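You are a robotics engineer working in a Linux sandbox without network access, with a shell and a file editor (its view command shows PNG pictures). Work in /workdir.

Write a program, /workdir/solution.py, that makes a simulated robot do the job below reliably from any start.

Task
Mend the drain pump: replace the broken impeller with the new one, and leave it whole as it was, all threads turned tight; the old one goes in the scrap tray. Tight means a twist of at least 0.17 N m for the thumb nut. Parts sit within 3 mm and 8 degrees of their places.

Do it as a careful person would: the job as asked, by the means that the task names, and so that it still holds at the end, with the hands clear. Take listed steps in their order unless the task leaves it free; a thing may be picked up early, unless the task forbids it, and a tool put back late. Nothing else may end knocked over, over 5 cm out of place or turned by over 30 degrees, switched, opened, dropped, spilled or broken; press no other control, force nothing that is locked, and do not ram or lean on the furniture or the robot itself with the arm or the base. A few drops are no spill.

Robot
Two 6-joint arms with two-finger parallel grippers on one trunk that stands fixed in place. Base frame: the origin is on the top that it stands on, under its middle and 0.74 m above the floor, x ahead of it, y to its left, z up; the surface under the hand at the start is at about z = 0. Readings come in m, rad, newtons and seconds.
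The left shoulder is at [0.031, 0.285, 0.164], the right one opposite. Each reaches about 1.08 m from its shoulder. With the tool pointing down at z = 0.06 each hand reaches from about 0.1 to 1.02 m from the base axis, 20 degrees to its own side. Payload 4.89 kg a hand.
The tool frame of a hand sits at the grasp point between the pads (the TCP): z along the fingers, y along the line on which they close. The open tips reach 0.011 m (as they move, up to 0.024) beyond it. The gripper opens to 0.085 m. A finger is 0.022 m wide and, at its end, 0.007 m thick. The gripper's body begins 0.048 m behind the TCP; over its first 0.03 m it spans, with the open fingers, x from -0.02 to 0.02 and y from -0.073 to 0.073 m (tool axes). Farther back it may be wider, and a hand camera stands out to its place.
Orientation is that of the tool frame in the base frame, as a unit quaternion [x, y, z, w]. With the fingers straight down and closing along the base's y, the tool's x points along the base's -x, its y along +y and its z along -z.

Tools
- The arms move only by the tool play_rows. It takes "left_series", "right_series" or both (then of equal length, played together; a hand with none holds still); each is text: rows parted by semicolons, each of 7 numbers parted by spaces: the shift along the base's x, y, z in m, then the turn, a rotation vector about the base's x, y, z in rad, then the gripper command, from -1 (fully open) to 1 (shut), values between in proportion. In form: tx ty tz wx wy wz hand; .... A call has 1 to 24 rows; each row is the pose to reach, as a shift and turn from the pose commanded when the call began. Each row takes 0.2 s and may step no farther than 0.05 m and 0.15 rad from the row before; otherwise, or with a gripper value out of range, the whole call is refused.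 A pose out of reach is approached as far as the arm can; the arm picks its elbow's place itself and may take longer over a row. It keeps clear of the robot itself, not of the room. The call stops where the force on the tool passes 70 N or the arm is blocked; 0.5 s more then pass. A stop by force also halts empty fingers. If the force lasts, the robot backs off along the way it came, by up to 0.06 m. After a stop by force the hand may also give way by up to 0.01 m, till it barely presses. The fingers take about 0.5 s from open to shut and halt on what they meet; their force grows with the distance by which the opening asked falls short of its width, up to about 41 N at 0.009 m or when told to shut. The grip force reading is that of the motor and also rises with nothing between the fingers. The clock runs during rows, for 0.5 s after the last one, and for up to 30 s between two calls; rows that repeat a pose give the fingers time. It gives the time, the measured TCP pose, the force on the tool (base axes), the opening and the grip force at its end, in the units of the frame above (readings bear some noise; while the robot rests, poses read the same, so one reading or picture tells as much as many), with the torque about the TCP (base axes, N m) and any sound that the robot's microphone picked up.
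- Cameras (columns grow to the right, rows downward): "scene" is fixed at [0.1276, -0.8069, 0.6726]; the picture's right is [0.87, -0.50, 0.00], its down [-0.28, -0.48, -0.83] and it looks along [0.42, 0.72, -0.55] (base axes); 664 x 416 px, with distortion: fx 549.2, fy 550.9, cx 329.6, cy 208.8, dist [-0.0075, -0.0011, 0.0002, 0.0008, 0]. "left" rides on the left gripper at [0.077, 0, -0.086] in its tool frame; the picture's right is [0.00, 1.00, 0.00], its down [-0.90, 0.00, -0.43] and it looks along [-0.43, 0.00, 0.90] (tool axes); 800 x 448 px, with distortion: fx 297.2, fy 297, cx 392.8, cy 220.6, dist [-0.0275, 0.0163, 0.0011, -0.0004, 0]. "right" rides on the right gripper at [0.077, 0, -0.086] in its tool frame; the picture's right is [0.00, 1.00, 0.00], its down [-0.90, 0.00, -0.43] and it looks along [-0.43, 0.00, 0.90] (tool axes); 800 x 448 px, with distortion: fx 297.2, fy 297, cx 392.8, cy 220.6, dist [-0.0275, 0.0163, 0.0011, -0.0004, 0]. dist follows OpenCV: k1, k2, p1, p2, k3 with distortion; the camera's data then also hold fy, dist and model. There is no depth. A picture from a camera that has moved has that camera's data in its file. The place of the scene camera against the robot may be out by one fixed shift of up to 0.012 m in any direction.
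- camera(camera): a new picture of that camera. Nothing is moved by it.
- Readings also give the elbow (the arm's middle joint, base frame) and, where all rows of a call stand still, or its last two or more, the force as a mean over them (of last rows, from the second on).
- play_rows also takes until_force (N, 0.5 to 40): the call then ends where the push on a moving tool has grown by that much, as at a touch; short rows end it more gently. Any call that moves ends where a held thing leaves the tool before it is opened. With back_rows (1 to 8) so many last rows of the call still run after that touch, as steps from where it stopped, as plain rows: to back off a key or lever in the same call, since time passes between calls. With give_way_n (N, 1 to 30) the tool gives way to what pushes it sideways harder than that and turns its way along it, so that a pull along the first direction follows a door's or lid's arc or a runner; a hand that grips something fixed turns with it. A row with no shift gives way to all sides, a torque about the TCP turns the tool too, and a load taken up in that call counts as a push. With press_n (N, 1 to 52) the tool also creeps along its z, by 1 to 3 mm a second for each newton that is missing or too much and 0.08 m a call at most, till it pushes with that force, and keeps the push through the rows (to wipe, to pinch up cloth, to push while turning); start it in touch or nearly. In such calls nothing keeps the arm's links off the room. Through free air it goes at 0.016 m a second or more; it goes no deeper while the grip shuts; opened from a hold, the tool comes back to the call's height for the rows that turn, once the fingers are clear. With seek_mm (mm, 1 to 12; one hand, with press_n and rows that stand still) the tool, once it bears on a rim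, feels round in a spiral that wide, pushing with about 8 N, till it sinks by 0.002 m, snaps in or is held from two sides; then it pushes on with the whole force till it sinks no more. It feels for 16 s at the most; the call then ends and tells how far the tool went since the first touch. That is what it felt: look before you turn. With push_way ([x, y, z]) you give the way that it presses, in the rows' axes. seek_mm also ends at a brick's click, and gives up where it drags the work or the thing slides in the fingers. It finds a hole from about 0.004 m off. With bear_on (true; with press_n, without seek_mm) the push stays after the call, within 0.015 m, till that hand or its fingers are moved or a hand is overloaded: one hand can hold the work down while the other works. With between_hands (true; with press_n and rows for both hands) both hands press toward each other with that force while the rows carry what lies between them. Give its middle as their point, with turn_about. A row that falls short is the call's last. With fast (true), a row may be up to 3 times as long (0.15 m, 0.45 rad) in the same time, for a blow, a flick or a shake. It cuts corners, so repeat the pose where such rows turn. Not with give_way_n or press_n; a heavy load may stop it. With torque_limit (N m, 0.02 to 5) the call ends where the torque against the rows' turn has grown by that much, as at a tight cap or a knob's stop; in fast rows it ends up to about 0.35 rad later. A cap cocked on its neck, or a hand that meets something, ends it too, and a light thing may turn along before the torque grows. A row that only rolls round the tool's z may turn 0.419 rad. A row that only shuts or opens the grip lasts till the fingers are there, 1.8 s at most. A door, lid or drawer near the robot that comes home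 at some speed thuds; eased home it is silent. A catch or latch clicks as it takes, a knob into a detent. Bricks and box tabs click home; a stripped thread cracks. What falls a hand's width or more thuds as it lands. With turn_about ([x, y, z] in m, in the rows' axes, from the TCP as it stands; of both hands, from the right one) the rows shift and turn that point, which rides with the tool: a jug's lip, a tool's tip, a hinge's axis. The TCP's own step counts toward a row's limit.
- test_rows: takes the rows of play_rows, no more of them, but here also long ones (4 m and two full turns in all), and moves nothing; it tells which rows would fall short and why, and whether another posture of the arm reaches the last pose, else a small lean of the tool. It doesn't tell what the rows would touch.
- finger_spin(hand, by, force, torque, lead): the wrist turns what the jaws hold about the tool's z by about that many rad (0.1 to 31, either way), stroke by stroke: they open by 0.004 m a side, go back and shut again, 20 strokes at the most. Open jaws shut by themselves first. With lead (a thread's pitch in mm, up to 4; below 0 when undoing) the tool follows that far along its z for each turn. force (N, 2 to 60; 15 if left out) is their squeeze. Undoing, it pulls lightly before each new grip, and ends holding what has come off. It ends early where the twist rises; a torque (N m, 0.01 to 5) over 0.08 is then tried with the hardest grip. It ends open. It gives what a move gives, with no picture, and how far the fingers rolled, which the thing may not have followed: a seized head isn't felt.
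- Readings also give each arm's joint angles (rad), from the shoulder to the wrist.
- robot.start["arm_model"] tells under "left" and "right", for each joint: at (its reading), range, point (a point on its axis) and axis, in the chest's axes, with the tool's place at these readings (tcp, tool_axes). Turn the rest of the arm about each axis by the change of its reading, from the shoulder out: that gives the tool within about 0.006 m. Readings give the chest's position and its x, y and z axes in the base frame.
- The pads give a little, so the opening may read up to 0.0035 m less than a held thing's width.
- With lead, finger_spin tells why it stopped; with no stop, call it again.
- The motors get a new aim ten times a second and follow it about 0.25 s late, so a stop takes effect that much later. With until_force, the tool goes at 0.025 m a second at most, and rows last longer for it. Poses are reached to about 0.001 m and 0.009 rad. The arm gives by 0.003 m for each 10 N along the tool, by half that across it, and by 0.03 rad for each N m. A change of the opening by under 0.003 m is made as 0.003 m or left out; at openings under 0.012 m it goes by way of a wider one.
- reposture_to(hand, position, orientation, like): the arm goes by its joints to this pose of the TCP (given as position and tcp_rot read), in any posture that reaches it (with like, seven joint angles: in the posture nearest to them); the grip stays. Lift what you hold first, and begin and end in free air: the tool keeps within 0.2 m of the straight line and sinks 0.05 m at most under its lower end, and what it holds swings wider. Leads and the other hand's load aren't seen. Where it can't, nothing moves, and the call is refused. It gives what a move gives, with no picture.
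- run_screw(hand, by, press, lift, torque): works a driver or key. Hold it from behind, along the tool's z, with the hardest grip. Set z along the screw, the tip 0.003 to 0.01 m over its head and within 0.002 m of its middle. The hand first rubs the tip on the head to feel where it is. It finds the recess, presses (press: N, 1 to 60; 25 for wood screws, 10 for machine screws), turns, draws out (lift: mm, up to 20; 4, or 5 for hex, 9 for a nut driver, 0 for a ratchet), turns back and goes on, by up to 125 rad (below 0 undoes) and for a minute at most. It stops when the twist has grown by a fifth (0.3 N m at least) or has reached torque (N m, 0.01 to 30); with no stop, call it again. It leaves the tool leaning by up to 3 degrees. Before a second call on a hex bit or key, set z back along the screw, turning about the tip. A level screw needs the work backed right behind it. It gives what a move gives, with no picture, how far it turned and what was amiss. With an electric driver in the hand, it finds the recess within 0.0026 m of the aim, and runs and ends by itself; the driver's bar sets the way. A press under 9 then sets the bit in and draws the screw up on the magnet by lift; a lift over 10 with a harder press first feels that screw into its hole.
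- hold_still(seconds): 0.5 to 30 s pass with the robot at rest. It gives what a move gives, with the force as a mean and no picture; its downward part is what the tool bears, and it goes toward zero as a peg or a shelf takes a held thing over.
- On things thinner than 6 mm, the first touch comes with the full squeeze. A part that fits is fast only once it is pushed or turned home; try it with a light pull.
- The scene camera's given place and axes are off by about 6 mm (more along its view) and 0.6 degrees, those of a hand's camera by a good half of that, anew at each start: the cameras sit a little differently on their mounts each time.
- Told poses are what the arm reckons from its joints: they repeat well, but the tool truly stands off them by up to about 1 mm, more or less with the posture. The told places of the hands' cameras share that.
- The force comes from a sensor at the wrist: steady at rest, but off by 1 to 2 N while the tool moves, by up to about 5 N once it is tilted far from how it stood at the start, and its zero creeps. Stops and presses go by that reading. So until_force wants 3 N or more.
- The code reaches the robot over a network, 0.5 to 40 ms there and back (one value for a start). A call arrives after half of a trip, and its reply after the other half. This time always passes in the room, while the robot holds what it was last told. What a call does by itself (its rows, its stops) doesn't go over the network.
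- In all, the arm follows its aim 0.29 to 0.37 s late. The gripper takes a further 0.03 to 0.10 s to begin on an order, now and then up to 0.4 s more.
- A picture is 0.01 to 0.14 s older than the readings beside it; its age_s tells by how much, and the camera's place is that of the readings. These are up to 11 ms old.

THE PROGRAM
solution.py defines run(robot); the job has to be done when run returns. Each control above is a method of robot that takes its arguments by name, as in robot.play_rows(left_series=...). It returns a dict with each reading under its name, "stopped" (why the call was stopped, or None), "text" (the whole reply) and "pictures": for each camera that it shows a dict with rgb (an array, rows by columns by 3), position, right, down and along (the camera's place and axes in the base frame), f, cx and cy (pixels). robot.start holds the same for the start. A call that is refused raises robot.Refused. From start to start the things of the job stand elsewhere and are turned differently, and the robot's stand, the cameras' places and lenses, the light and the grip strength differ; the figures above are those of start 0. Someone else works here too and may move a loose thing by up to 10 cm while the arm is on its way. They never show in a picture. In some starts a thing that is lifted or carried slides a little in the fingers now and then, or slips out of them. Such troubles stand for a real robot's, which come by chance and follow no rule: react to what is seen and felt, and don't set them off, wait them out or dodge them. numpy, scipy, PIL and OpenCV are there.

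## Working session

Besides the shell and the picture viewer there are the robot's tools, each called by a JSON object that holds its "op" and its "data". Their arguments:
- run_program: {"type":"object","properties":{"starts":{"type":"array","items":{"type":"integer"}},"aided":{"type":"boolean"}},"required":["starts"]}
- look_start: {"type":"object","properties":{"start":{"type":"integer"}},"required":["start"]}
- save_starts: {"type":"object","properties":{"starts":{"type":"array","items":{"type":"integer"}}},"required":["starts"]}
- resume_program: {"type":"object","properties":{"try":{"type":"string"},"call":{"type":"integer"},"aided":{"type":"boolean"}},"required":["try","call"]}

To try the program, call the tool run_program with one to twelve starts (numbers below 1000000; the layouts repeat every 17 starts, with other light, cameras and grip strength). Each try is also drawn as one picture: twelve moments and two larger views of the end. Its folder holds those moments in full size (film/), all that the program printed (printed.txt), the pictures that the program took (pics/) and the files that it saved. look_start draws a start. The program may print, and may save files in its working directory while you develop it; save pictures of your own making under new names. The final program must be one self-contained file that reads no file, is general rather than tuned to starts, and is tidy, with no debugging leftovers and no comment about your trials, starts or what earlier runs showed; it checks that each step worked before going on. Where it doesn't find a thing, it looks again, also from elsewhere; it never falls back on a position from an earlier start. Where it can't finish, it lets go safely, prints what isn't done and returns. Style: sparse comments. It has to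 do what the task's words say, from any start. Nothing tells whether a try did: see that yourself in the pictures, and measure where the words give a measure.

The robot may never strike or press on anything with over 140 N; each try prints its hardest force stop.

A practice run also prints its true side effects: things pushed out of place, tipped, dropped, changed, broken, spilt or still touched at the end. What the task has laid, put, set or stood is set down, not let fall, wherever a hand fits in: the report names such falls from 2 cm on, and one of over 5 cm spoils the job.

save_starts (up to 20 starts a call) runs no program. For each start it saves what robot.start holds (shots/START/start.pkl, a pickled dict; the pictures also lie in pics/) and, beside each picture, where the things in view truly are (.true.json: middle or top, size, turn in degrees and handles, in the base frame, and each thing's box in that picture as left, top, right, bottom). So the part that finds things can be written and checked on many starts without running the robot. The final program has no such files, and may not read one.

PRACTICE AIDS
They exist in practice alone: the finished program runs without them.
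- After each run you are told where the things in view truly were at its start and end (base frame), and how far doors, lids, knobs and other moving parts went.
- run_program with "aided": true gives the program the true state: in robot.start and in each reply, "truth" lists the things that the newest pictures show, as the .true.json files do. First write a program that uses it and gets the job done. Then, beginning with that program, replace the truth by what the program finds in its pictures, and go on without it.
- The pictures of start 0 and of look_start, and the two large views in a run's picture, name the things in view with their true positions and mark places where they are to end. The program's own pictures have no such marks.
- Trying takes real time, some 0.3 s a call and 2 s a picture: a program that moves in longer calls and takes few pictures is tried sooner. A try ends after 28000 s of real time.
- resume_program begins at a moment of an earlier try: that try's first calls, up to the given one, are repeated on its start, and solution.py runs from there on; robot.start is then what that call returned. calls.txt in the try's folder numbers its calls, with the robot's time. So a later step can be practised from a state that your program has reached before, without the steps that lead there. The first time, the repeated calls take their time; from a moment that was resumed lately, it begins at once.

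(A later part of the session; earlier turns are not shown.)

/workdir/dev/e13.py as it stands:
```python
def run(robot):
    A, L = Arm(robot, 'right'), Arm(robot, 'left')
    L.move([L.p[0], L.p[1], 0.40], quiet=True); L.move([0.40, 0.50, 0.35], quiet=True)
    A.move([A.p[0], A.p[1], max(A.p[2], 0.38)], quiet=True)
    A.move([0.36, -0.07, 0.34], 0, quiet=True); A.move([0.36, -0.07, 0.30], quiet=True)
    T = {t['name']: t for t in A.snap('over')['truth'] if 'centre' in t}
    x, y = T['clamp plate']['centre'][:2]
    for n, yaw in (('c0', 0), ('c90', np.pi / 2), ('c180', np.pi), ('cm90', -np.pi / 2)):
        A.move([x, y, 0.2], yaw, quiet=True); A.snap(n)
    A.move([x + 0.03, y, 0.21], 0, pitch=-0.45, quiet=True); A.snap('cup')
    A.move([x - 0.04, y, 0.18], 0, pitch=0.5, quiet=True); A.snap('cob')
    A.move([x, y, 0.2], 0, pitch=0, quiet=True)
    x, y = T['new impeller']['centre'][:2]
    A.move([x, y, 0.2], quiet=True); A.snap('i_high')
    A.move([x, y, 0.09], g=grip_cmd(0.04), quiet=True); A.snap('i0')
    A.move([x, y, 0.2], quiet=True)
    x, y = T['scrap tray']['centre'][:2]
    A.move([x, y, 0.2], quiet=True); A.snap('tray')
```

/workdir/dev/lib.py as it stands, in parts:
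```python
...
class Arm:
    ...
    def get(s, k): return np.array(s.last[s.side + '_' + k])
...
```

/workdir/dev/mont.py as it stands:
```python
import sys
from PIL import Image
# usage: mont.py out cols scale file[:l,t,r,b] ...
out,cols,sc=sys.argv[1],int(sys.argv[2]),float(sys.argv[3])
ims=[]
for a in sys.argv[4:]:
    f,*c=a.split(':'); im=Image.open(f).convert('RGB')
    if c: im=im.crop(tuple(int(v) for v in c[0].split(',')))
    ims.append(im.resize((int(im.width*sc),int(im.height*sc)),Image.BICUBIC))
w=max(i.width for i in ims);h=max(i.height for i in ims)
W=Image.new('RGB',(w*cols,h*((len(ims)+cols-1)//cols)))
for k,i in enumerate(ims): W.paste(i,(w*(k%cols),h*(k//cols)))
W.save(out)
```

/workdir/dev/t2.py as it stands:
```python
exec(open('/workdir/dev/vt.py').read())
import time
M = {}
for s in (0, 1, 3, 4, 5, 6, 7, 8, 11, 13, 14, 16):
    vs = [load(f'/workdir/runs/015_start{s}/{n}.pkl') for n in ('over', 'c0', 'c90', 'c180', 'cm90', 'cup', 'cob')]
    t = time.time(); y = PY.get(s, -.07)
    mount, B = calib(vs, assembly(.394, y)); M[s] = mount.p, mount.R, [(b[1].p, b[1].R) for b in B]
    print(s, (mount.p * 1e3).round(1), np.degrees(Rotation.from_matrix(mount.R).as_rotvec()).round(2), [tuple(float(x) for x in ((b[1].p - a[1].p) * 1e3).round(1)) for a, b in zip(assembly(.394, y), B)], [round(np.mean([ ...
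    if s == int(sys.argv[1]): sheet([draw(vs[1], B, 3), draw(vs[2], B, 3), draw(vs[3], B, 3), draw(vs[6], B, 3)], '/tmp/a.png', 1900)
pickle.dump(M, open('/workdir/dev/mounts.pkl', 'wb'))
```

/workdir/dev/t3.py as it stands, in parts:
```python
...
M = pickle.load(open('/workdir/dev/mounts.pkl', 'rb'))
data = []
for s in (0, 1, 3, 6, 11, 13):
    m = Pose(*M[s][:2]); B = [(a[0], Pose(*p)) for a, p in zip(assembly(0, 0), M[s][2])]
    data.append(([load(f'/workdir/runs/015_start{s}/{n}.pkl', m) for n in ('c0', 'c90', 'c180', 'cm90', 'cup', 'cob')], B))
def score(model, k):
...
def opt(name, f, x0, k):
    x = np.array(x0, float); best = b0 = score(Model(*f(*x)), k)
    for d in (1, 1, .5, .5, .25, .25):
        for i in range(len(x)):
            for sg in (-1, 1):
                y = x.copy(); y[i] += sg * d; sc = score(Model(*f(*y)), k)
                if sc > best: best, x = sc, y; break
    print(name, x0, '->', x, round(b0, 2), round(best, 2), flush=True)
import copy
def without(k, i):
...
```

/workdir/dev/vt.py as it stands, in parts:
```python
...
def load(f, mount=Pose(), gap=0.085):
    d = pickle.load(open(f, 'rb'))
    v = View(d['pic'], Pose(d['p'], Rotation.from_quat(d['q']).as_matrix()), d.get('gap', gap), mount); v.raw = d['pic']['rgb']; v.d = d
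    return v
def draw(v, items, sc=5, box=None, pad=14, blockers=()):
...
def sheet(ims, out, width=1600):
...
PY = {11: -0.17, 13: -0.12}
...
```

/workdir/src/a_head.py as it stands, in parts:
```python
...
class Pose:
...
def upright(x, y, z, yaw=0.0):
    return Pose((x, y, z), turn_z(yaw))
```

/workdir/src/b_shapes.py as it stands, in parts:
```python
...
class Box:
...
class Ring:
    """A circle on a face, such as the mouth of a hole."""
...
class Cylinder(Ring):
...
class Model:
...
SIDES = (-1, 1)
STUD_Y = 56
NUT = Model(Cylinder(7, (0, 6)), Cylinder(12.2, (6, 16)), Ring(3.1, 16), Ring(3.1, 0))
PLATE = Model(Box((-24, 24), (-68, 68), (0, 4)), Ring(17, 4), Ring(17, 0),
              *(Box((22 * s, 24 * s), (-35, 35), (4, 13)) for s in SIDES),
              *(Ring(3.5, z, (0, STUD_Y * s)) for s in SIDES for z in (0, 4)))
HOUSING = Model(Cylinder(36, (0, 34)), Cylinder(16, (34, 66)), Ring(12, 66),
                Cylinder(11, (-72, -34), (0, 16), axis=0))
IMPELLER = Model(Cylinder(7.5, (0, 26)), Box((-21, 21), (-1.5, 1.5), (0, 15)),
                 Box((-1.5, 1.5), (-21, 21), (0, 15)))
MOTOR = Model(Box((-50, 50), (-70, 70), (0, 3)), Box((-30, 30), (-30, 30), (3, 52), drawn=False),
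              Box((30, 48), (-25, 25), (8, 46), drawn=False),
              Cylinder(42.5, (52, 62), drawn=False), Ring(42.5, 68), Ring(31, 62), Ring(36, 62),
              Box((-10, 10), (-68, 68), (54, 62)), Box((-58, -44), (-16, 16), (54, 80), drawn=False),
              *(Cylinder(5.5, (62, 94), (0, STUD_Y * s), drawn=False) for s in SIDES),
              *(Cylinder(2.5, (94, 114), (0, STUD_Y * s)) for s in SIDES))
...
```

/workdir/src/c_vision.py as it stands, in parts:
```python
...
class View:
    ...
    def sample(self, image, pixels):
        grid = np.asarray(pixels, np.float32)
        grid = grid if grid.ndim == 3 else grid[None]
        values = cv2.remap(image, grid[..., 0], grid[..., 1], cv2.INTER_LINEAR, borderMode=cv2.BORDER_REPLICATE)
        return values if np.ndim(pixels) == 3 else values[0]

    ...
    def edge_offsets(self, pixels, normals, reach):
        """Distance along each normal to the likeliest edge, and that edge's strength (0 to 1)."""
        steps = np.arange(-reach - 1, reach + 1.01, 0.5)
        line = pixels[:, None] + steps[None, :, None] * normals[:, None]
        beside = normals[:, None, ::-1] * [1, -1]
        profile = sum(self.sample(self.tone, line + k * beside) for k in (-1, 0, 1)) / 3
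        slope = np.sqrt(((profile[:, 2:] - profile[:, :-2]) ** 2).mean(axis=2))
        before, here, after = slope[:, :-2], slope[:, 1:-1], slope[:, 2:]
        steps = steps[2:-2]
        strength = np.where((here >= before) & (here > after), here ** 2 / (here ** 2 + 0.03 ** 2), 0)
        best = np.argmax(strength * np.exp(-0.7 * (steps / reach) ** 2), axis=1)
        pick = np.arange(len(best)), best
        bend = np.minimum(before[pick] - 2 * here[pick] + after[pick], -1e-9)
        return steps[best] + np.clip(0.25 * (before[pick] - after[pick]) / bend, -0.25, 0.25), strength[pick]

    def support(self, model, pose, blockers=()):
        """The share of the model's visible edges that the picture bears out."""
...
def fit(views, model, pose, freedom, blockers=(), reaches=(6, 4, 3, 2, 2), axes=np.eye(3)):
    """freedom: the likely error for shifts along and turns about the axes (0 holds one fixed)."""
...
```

View /tmp/a.png

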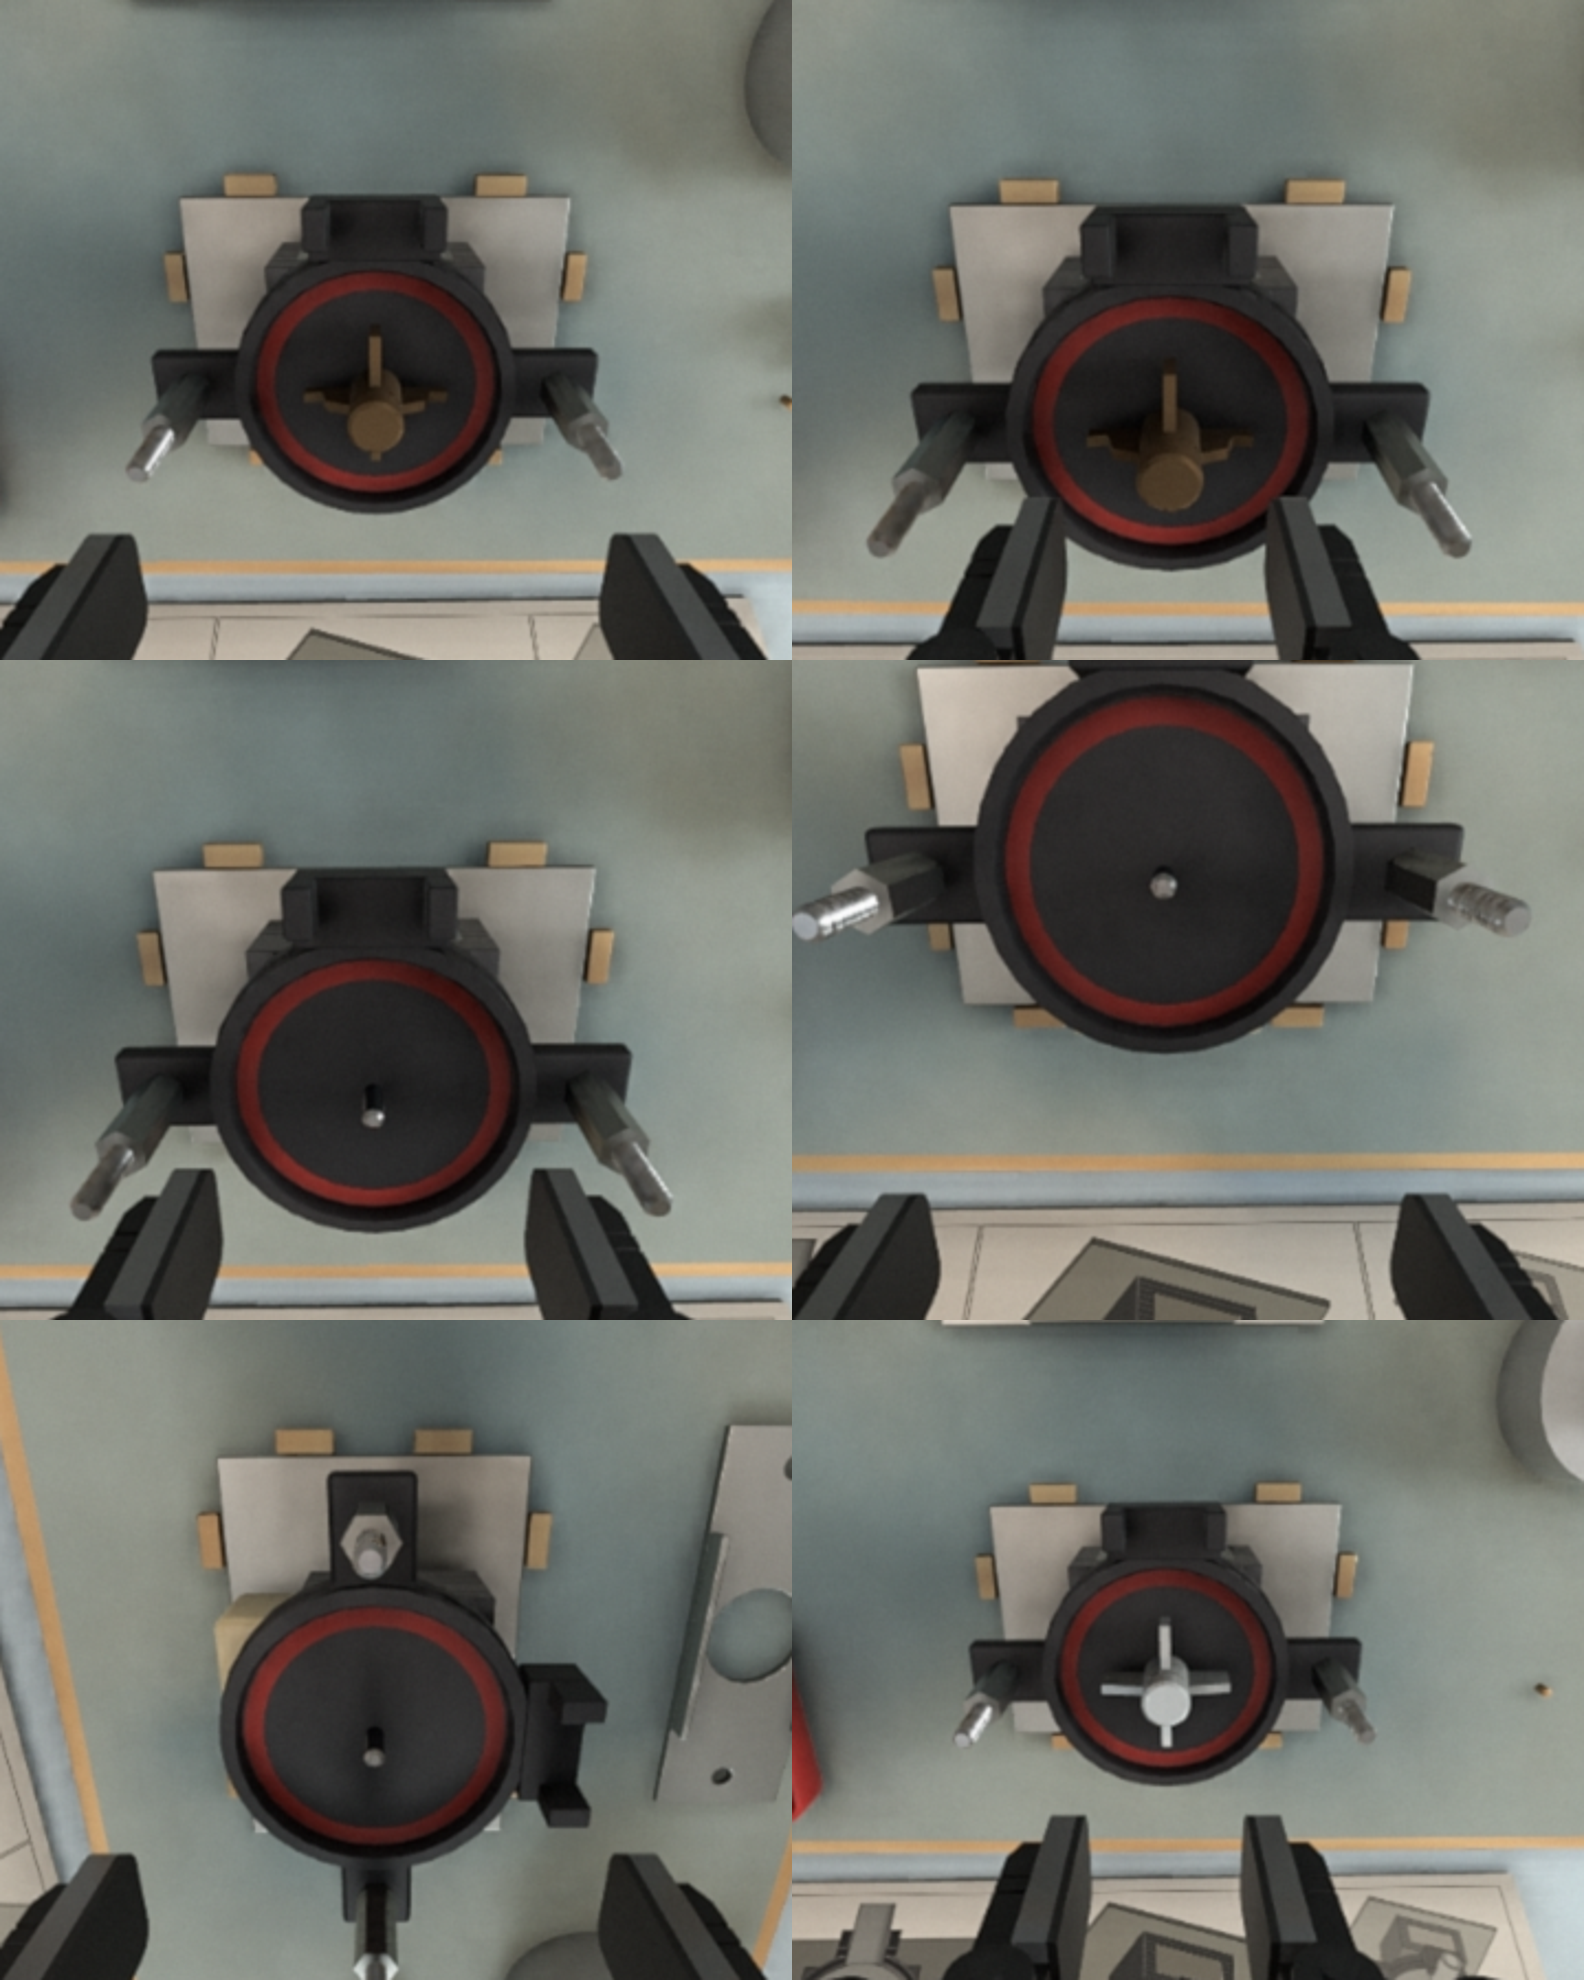

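```bash
cd /workdir; python - <<'E'
s=open('src/c_vision.py').read()
s=s.replace('''profile = sum(self.sample(self.tone, line + k * beside) for k in (-1, 0, 1)) / 3''','''profile = sum(self.sample(self.rgb, line + k * beside) for k in (-1, 0, 1)) / 3''')
s=s.replace('''        strength = np.where((here >= before) & (here > after), here ** 2 / (here ** 2 + 0.03 ** 2), 0)''','''        faint = 0.03 * (profile[:, 2:-2].mean(axis=2) + 25)
        strength = np.where((here >= before) & (here > after), here ** 2 / (here ** 2 + faint ** 2), 0)''')
open('src/c_vision.py','w').write(s)
s=open('src/b_shapes.py').read()
s=s.replace("Cylinder(12.2, (6, 16)), Ring(3.1, 16), Ring(3.1, 0)","Cylinder(12.3, (6, 16)), Ring(3.2, 16), Ring(3.2, 0)")
s=s.replace("Cylinder(11, (-72, -34), (0, 16), axis=0)","Cylinder(11, (-72, -34), (0, 18.5), axis=0)").replace("(-35, 35), (4, 13))","(-36, 36), (4, 13))")
s=s.replace("Box((-10, 10), (-68, 68), (54, 62))","Box((-10, 10), (-68, 68), (54, 60))")
open('src/b_shapes.py','w').write(s)
E
python dev/t2.py 3 | cut -c1-200; python dev/t3.py
cat > dev/t4.py <<'E'
exec(open('/workdir/dev/t3.py').read().split("import copy")[0].replace("for s in (0, 1, 3, 6, 11, 13)", "for s in ()"))
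m = Pose(*M[0][:2])
vs = [load(f'/workdir/runs/{n}.pkl', m) for n in ('005_start0/open', '005_start0/open2', '008_start0/shaft', '008_start0/shaft2', '008_start0/shaft3', '010_start0/seated')]
BASE = Model(*MOTOR.solids[:4])
for v in vs:
    p = fit([v], MOTOR, upright(.394, -.07, .009), [.003, .003, 0, 0, 0, .02]); print((p.p * 1e3).round(1), round(np.degrees(p.yaw), 2))
    data.append(([v], [(Model(*MOTOR.solids[:4]), p)]))
opt('seal in', lambda r, b: [Ring(r, b)], [31, 62], 0)
opt('seal out', lambda r, b: [Ring(r, b)], [36, 62], 0)
opt('rim', lambda r, b: [Ring(r, b)], [42.5, 68], 0)
opt('rim in', lambda r, b: [Ring(r, b)], [38, 68], 0)
opt('stud', lambda r, a, b: [Cylinder(r, (a, b), (0, 56 * s)) for s in SIDES], [2.5, 94, 114], 0)
opt('post', lambda r, a, b: [Cylinder(r, (a, b), (0, 56 * s)) for s in SIDES], [5.5, 60, 94], 0)
opt('fork', lambda a, b, c, d, z0, z: [Box((a, b), (c * s, d * s), (z0, z)) for s in SIDES], [-56, -44, 12, 18, 54, 76], 0)
data[:] = data[2:5]
opt('shaft', lambda r, b: [Cylinder(r, (62, b))], [2.5, 77], 0)
data[:] = []
for s in (0, 1, 3, 6, 11, 13):
    m = Pose(*M[s][:2]); vs2 = [load(f'/workdir/runs/015_start{s}/{n}.pkl', m) for n in ('i_high', 'i0')]
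    t = [t for t in vs2[0].d['truth'] if t['name'] == 'new impeller'][0]
    p = fit(vs2, IMPELLER, upright(*t['centre'][:2], M[s][2][0][0][2], np.radians(t['yaw'])), [.003, .003, 0, 0, 0, .1]); print(s, ((p.p - t['centre']) * 1e3).round(1), vs2[1].support(IMPELLER, p))
    data.append((vs2, [(Model(), p)]))
opt('imp', lambda r, h, l, w, z0, z: [Cylinder(r, (0, h)), Box((-l, l), (-w, w), (z0, z)), Box((-w, w), (-l, l), (z0, z))], [7.5, 26, 21, 1.5, 0, 15], 0)
sheet([draw(vs2[1], [(IMPELLER, p)], 6), draw(vs2[0], [(IMPELLER, p)], 8)] + [cv2.resize(load(f'/workdir/runs/015_start{s}/tray.pkl').raw[20:260, 270:530], None, fx=2, fy=2) for s in (4,)], '/tmp/a.png')
E
python dev/t4.py
```

```text
0 [ 1.  -0.2 -0. ] [0.12 0.26 0.05] [(-0.4, 0.5, -0.5), (-0.4, 0.4, -0.5), (-0.5, 0.4, -0.5), (-0.3, 0.4, -0.5), (-0.3, 0.6, -0.5)] [0.75, 0.66, 0.6, 0.75, 0.78] 1.2
1 [ 2.   3.5 -3.2] [-0.18  0.04  0.09] [(-0.9, 0.3, -0.8), (-0.7, 0.3, -0.8), (-0.4, 0.3, -0.8), (-0.6, 0.1, -0.8), (-0.6, 0.5, -0.8)] [0.78, 0.68, 0.63, 0.77, 0.8] 1.2
3 [ 1.   2.9 -4.6] [ 0.13  0.14 -0.14] [(0.1, -0.8, 0.5), (0.2, -0.9, 0.5), (-0.2, -0.9, 0.5), (0.0, -1.0, 0.5), (0.3, -0.9, 0.5)] [0.77, 0.7, 0.63, 0.77, 0.8] 1.2
4 [ 1.7  3.8 -0.6] [-0.15 -0.19  0.09] [(0.1, -0.3, -0.1), (0.1, -0.6, -0.1), (0.1, -0.6, -0.1), (0.2, -0.7, -0.1), (0.1, -0.3, -0.1)] [0.78, 0.65, 0.62, 0.74, 0.78] 1.2
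5 [-3.5  0.4 -3.4] [0.1  0.56 0.13] [(0.1, -0.1, -0.5), (0.2, -0.1, -0.5), (0.3, -0.2, -0.5), (0.6, -0.5, -0.5), (0.2, -0.1, -0.5)] [0.69, 0.65, 0.57, 0.75, 0.78] 1.2
6 [ 1.   3.  -2.3] [-0.09 -0.02 -0.22] [(0.1, 0.5, -0.3), (0.2, 0.6, -0.3), (0.1, 0.6, -0.3), (0.3, 0.4, -0.3), (0.2, 0.8, -0.3)] [0.78, 0.7, 0.65, 0.76, 0.78] 1.2
7 [ 2.   2.6 -2.1] [-0.   -0.09  0.16] [(0.2, 2.0, -0.9), (0.0, 1.6, -0.9), (0.2, 1.8, -0.9), (-0.1, 1.5, -0.9), (0.2, 1.9, -0.9)] [0.75, 0.69, 0.64, 0.76, 0.78] 1.2
8 [ 1.5 -2.  -1.7] [-0.02  0.03 -0.26] [(-0.0, 0.2, -1.3), (0.1, -0.2, -1.3), (0.1, -0.1, -1.3), (0.2, -0.3, -1.3), (0.2, 0.3, -1.3)] [0.75, 0.6, 0.56, 0.71, 0.75] 1.2
11 [0.6 0.  1.5] [0.21 0.24 0.16] [(-0.1, 1.3, -0.2), (-0.0, 1.1, -0.2), (-0.3, 1.2, -0.2), (0.0, 1.0, -0.2), (0.1, 1.2, -0.2)] [0.79, 0.66, 0.64, 0.75, 0.79] 1.2
13 [ 0.4 -2.3  0.2] [-0.08 -0.08 -0.42] [(-0.1, 0.4, -0.4), (0.1, 0.2, -0.4), (-0.1, 0.1, -0.4), (0.1, -0.1, -0.4), (0.2, 0.4, -0.4)] [0.81, 0.7, 0.68, 0.77, 0.76] 1.2
14 [-1.6 -0.4 -1.2] [ 0.01 -0.16  0.1 ] [(0.3, 0.2, 0.8), (-0.1, -0.2, 0.8), (-0.3, -0.1, 0.8), (-0.1, -0.2, 0.8), (-0.0, -0.1, 0.8)] [0.72, 0.74, 0.65, 0.78, 0.8] 1.2
16 [ 2.3  2.  -0.5] [0.28 0.01 0.14] [(0.6, -0.8, -1.4), (0.6, -1.0, -1.4), (0.9, -1.0, -1.4), (0.3, -1.2, -1.4), (1.2, -0.8, -1.4)] [0.69, 0.63, 0.55, 0.74, 0.78] 1.2
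nut head [12.2, 6, 16] -> [12.45  6.   16.  ] 0.51 0.63
nut hole [3.1, 16] -> [ 3.35 16.  ] 0.7 0.77
inlet [16, 66] -> [16.   64.75] 0.39 0.46
bore [12, 66] -> [11.75 66.5 ] 0.7 0.86
body [36, 34] -> [36. 34.] 0.63 0.63
outlet [11, -72, 16] -> [ 11.25 -72.    18.25] 0.25 0.61
plate [24, 68, 0, 4] -> [23.75 68.    0.    4.  ] 0.49 0.52
flange [22, 24, 35, 13] -> [21.5  23.75 36.   12.5 ] 0.43 0.51
plate hole [17] -> [17.5] 0.43 0.68
base [50, 70, 3] -> [49.75 70.    2.75] 0.71 0.75
ears [10, 68, 54, 62] -> [10.25 64.5  54.5  60.75] 0.41 0.59
[393.6 -69.7   9. ] 0.12
[393.8 -69.4   9. ] 0.2
[393.8 -69.7   9. ] 0.05
[393.7 -69.8   9. ] 0.04
[393.7 -69.6   9. ] 0.62
[394.3 -69.6   9. ] 0.24
seal in [31, 62] -> [30.75 61.75] 0.69 0.78
seal out [36, 62] -> [36.   62.25] 0.77 0.8
rim [42.5, 68] -> [41.75 67.25] 0.15 0.58
rim in [38, 68] -> [37.25 68.  ] 0.28 0.55
stud [2.5, 94, 114] -> [  2.5   92.25 113.25] 0.33 0.44
post [5.5, 60, 94] -> [ 5.75 62.   92.5 ] 0.27 0.39
fork [-56, -44, 12, 18, 54, 76] -> [-55.75 -45.5   13.    18.    55.5   78.5 ] 0.22 0.36
shaft [2.5, 77] -> [ 2.5 76. ] 0.59 0.71
0 [ -1.1   0.5 -13.5] 0.6407772619128324
1 [ -1.2   0.3 -13.8] 0.6459867210297192
3 [ -0.4  -0.9 -12.5] 0.654858698168805
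6 [ -0.4   0.7 -13.3] 0.6348732762249313
11 [ -1.5   1.1 -13.2] 0.63857492285272
13 [ -0.7   0.4 -13.4] 0.6548735473182988
imp [7.5, 26, 21, 1.5, 0, 15] -> [ 7.5  27.   20.75  1.5   2.5  14.75] 0.54 0.63
```

View /tmp/a.png

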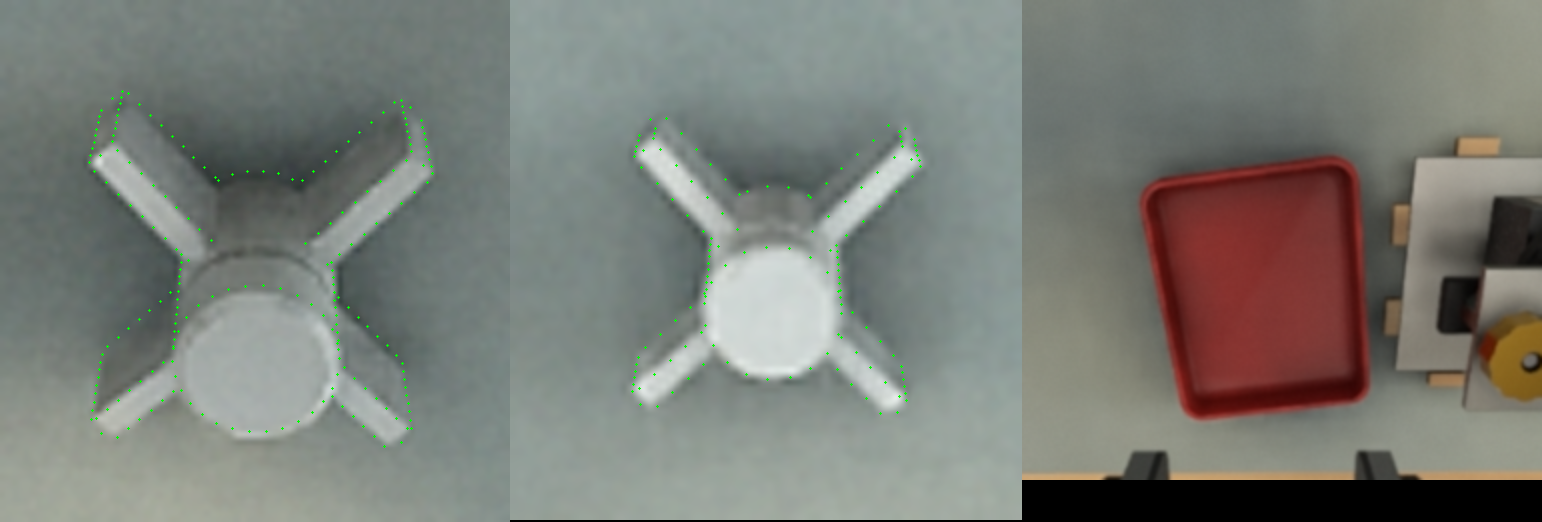

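```bash
cd /workdir; cat > dev/t5.py <<'E'
exec(open('/workdir/dev/t3.py').read().split("import copy")[0].replace("for s in (0, 1, 3, 6, 11, 13)", "for s in ()"))
tr = []
for s in M:
    m = Pose(*M[s][:2]); vs2 = [load(f'/workdir/runs/015_start{s}/{n}.pkl', m) for n in ('i_high', 'i0', 'tray')]
    off = M[s][2][0][0] - [.394, PY.get(s, -.07), .009]
    t = [t for t in vs2[0].d['truth'] if t['name'] == 'new impeller'][0]
    p = fit(vs2[:2], IMPELLER, upright(*(np.r_[t['centre'][:2], .009] + off), np.radians(t['yaw'])), [0, .003, 0, 0, 0, .1])
    data.append((vs2[:2], [(Model(), p)]))
    t = [t for t in vs2[2].d['truth'] if t['name'] == 'scrap tray' and 'centre' in t][0]
    tr.append((vs2[2:], [(Model(), upright(*(np.r_[t['centre'][:2], .009] + off), np.radians(t['yaw'])))]))
opt('hub', lambda r, h: [Ring(r, h)], [7.5, 26], 0)
for z in (12, 14):
  opt('imp', lambda r, r2, h, l, w, z0, z: [Cylinder(r2, (0, z)), Cylinder(r, (z, h)), Box((-l, l), (-w, w), (z0, z)), Box((-w, w), (-l, l), (z0, z))], [7.5, 7.5, 26, 21, 1.5, 1, z], 0)
d0 = data[:]
data[:] = tr
opt('tray', lambda x, y, z: [Box((-x, x), (-y, y), (0, z))], [55, 45, 25], 0)
opt('tray in', lambda x, y, z: [Box((-x, x), (-y, y), (z - .01, z))], [52, 42, 25], 0)
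E
python dev/t5.py;  python dev/mont.py /tmp/a.png 3 2.0 runs/006_start0/s_grip.png:270,170,530,420 runs/008_start0/s_newlift.png:270,170,530,420 runs/008_start0/s_newover.png:270,170,530,420 runs/010_start0/s_h0.png:270,170,530,420 runs/010_start0/s_p0.png:270,170,530,420 runs/010_start0/s_n0.png:270,170,530,420
```

```text
hub [7.5, 26] -> [ 7.5  25.75] 0.47 0.48
imp [7.5, 7.5, 26, 21, 1.5, 1, 12] -> [ 7.75  7.5  25.25 21.    1.5   1.25 13.25] 0.46 0.5
imp [7.5, 7.5, 26, 21, 1.5, 1, 14] -> [ 7.75  7.5  25.25 21.    1.5   1.25 13.25] 0.48 0.5
tray [55, 45, 25] -> [55.   42.5  24.75] 0.35 0.46
tray in [52, 42, 25] -> [52.   42.75 26.75] 0.46 0.59
```

View /tmp/a.png

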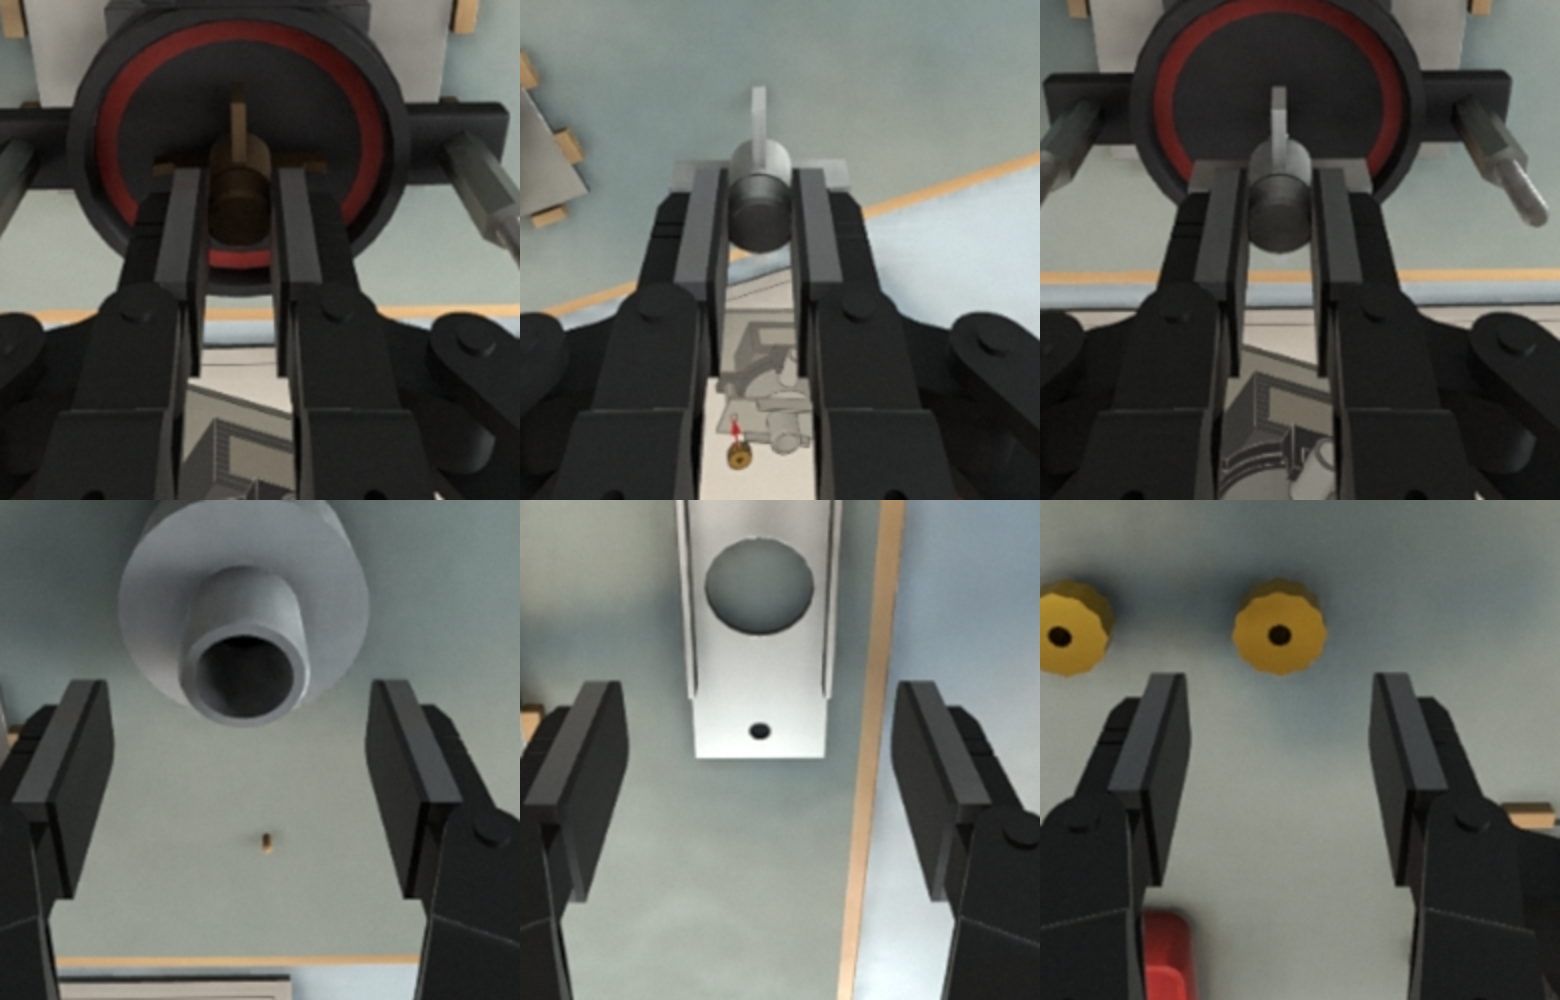

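```bash
cd /workdir; grep -v '>>' runs/010_start0/printed.txt | grep -v 'turn\|regrip\|creep' | sed 's/ M=\[[^]]*\]//' | cut -c1-170 | sed -n 1,75p; cat dev/e12.py | head -40
```

```text
[561.8] press: p=[ 0.394  -0.07    0.1121] yaw=-0.3 tilt=[ 0.2 -0.3] F=[-9.  -5.6 39.7] gap=0.0148 gf=41.0
[563.0] move: p=[ 0.3942 -0.07    0.1121] yaw=-0.3 tilt=[-0.1 -0.1] F=[-8.9 -5.8 39.8] gap=0.0148 gf=40.9
[564.3] unload: p=[ 0.3943 -0.0701  0.1121] yaw=-0.3 tilt=[-0.2  0. ] F=[0.  0.3 1.5] gap=0.0148 gf=41.2
[565.5] tug: p=[ 0.3943 -0.0701  0.1121] yaw=-0.2 tilt=[-0.3  0. ] F=[0.  0.  0.8] gap=0.0148 gf=40.5 STOP stopped in row 4 (right hand): the force on the tool changed by
    T new impeller [0.394, -0.07, 0.086] 0.0 0
    T pump motor [0.391, -0.07, 0.066] -90.0 0
[566.7] move: p=[ 0.3942 -0.0701  0.1121] yaw=-0.2 tilt=[0.5 0.1] F=[-0.1 -0.2  0.8] gap=0.0302 gf=0.1
[568.0] move: p=[ 0.3934 -0.0697  0.2003] yaw=-0.2 tilt=[0.5 0.1] F=[-0.6  0.5  0. ] gap=0.0302 gf=0.0
[569.6] move: p=[0.2991 0.0903 0.2001] yaw=-0.2 tilt=[ 0.5 -0.1] F=[0.1 0.2 0. ] gap=0.0554 gf=0.0
[570.9] move: p=[0.2992 0.0893 0.1096] yaw=-0.2 tilt=[0.3 0.1] F=[-0.2  0.1  0.9] gap=0.0554 gf=0.2
[571.9] move: p=[0.2999 0.0897 0.0742] yaw=-0.2 tilt=[0.3 0.1] F=[0.1 0.6 0.2] gap=0.0554 gf=0.1
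[574.0] move: p=[0.2998 0.0897 0.0745] yaw=-0.2 tilt=[0.3 0.1] F=[-0.2  0.5  1. ] gap=0.032 gf=40.7
[575.4] move: p=[0.2996 0.0898 0.21  ] yaw=-0.2 tilt=[0.3 0.1] F=[-0.4  0.4 -1. ] gap=0.032 gf=41.1
[577.0] move: p=[ 0.3934 -0.0702  0.2099] yaw=-0.2 tilt=[0.3 0.1] F=[0.1 0.8 0. ] gap=0.032 gf=41.1
[578.1] move: p=[ 0.3936 -0.0699  0.1602] yaw=-0.2 tilt=[0.3 0.1] F=[0.5 0.2 0.1] gap=0.032 gf=40.4
    T pump housing [0.376, -0.07, 0.128] -90.0 0
    T pump motor [0.391, -0.07, 0.066] -90.0 0
[580.8] move: p=[ 0.3937 -0.0698  0.1363] yaw=-0.2 tilt=[0.3 0.1] F=[0.6 0.  1.4] gap=0.032 gf=41.3 STOP stopped in row 11 (right hand): the force on the tool changed by 
    T pump housing [0.376, -0.07, 0.104] -90.0 0
    T pump motor [0.391, -0.07, 0.066] -90.0 0
[582.0] move: p=[ 0.3938 -0.0699  0.1363] yaw=-0.2 tilt=[0.  0.3] F=[0.3 0.1 0.8] gap=0.0547 gf=0.1
[583.1] move: p=[ 0.3938 -0.0697  0.2005] yaw=-0.2 tilt=[0.  0.3] F=[ 0.  -0.1  0. ] gap=0.0547 gf=0.0
    T pump housing [0.376, -0.07, 0.104] -90.0 0
    T pump motor [0.391, -0.07, 0.066] -90.0 0
[586.1] move: p=[ 0.2583 -0.0811  0.2001] yaw=90.2 tilt=[0.2 0. ] F=[ 0.  -0.1  0.4] gap=0.0576 gf=0.0
[587.3] move: p=[ 0.2587 -0.0815  0.0999] yaw=90.2 tilt=[-0.1 -0.1] F=[0.4 0.5 0.3] gap=0.0576 gf=0.0
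[590.8] move: p=[ 0.2587 -0.0809  0.0344] yaw=90.2 tilt=[ 0.2 -0.1] F=[-1.9  0.5  1.8] gap=0.0576 gf=0.4
[592.4] move: p=[ 0.2588 -0.081   0.0345] yaw=90.1 tilt=[-0.2  0.1] F=[-0.3 -0.1  3.5] gap=0.0479 gf=40.8
[594.1] move: p=[ 0.2582 -0.0815  0.1993] yaw=90.2 tilt=[-0.4 -0.1] F=[ 0.2  0.2 -0.9] gap=0.0479 gf=41.0
    T clamp plate [0.258, -0.082, 0.181] -90.0 0
    T pump motor [0.391, -0.07, 0.066] -90.0 0
[595.5] move: p=[ 0.3948 -0.0705  0.1998] yaw=90.2 tilt=[-0.3 -0. ] F=[-0.6  0.3 -0.3] gap=0.0479 gf=41.3
[596.4] move: p=[ 0.3937 -0.0703  0.1694] yaw=90.2 tilt=[-0.3 -0. ] F=[ 0.3  0.2 -0.1] gap=0.0479 gf=40.6
    T clamp plate [0.394, -0.071, 0.151] -90.0 0
    T pump motor [0.391, -0.07, 0.066] -90.0 0
[598.0] move: p=[ 0.3941 -0.0702  0.1619] yaw=90.2 tilt=[-0.3 -0. ] F=[0.3 0.8 0.4] gap=0.0479 gf=40.4 STOP stopped in row 5 (right hand): the force on the tool changed b
    T clamp plate [0.394, -0.07, 0.143] -90.0 0
    T pump motor [0.391, -0.07, 0.066] -90.0 0
[599.2] move: p=[ 0.3942 -0.0702  0.1622] yaw=90.2 tilt=[-0.3 -0. ] F=[-0.2  0.4  0.5] gap=0.0648 gf=0.1
[600.1] move: p=[ 0.394  -0.0703  0.2002] yaw=90.2 tilt=[-0.2  0.1] F=[0.2 0.8 0.1] gap=0.0648 gf=0.1
    T pump housing [0.377, -0.07, 0.104] -91.0 0
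    T clamp plate [0.395, -0.071, 0.112] -90.0 0
    T pump motor [0.391, -0.07, 0.066] -90.0 0
[603.1] move: p=[ 0.2611 -0.1997  0.2001] yaw=-0.2 tilt=[0.3 0.1] F=[0.1 0.6 0.3] gap=0.04 gf=0.0
[604.4] move: p=[ 0.2604 -0.1999  0.0811] yaw=-0.1 tilt=[ 0.1 -0. ] F=[0.  0.1 1. ] gap=0.04 gf=0.1
[606.0] move: p=[ 0.261  -0.1999  0.0366] yaw=-0.1 tilt=[0.2 0.1] F=[0.1 0.3 1.1] gap=0.04 gf=0.1
[607.8] move: p=[ 0.261  -0.1999  0.0366] yaw=-0.1 tilt=[0.2 0.1] F=[-0.1  0.   0.9] gap=0.0248 gf=40.9
[609.3] move: p=[ 0.2605 -0.2005  0.1803] yaw=-0.1 tilt=[ 0.2 -0. ] F=[-0.2  0.6  0.1] gap=0.0248 gf=40.9
[610.7] move: p=[ 0.3941 -0.1259  0.1805] yaw=-0.1 tilt=[ 0.1 -0. ] F=[-0.1  0.3 -0.6] gap=0.0248 gf=40.6
[611.6] move: p=[ 0.3936 -0.1259  0.1582] yaw=-0.1 tilt=[ 0.2 -0. ] F=[-0.1  0.4  0.6] gap=0.0248 gf=40.7
    T thumb nut [0.261, -0.26, 0.017] 89.0 0
    T thumb nut [0.394, -0.126, 0.138] -88.0 0
    T pump motor [0.391, -0.07, 0.066] -90.0 0
[614.2] move: p=[ 0.3939 -0.1261  0.1426] yaw=-0.1 tilt=[ 0.2 -0. ] F=[0.5 0.5 1.3] gap=0.0248 gf=41.2 STOP stopped in row 11 (right hand): the force on the tool changed 
    T thumb nut [0.261, -0.26, 0.017] 89.0 0
    T thumb nut [0.394, -0.126, 0.123] -88.0 0
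    T pump motor [0.391, -0.07, 0.066] -90.0 0
def rows(A, poses, **kw):
    txt = []
    for p, yaw, g in poses:
        w = np.array([0, 0, yaw - A.yaw])
        txt.append(' '.join(f'{v:.5f}' for v in [*(p - A.p), *w, g]))
    A.last = A.r.play_rows(right_series=';'.join(txt), **kw)
    if A.last['stopped']: A.sync()
    else: A.p, A.yaw, A.g = poses[-1]; A.R = down(A.yaw)

def turn(A, ang, rate=0.41, **kw):
    n = int(np.ceil(abs(ang) / rate))
    rows(A, [(A.p - [0, 0, ang * k / n / 2 / np.pi * 0.001], A.yaw - ang * k / n, 1.0) for k in range(1, n + 1)], **kw)
    A.note('turn')

def regrip(A, yaw):
    n = int(np.ceil(abs(yaw - A.yaw) / 0.41)); o = grip_cmd(0.034)
    rows(A, [(A.p, A.yaw, o)] * 2 + [(A.p, A.yaw + (yaw - A.yaw) * k / n, o) for k in range(1, n + 1)] + [(A.p, yaw, o)] * 2 + [(A.p, yaw, 1.0)])
    A.note('  regrip')

def creep(A, goal, n=20, d=0.03):
    for i in range(n):
        rows(A, [(A.p, A.yaw - d, 1.0)] * 2)
        print('   creep', round(np.degrees(A.yaw), 1), round(np.degrees(A.myaw()), 1), A.get('moment'), A.get('ft_force'), A.last['stopped'], [k for k in A.last if 'sound' in k or 'hear' in k])
        if A.get('moment')[2] > goal: break

def run(robot):
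    L, A = Arm(robot, 'left'), Arm(robot, 'right')
    strip = A.p[0] < 0.57
    L.move([L.p[0], L.p[1], 0.40]); L.move([0.40, 0.50, 0.35])
    A.move([A.p[0], A.p[1], 0.38], 0)
    A.move([0.394, -0.126, 0.22], np.pi if strip else -np.pi * 2 / 3, g=grip_cmd(0.036))
    A.move([0.394, -0.126, 0.1365]); A.move(g=1, hold=1)
    if strip:
        for i in range(50):
            rows(A, [(A.p, A.yaw - (0.02 if i < 5 else 0.1), 1.0)] * 2)
            print('   creep', round(np.degrees(A.myaw()), 1), A.get('moment')[2], A.get('ft_force'), A.get('finger_gap'), A.last['text'].split('chest axes')[1][56:].replace('\n', '|'))
            if i % 8 == 7: A.truth('right', ['nut', 'motor'])
    else:
        for i in range(8):
            rows(A, [(A.p, A.yaw + 0.02, 1.0)] * 2); print('   back', round(np.degrees(A.myaw()), 1), A.get('moment')[2])
```

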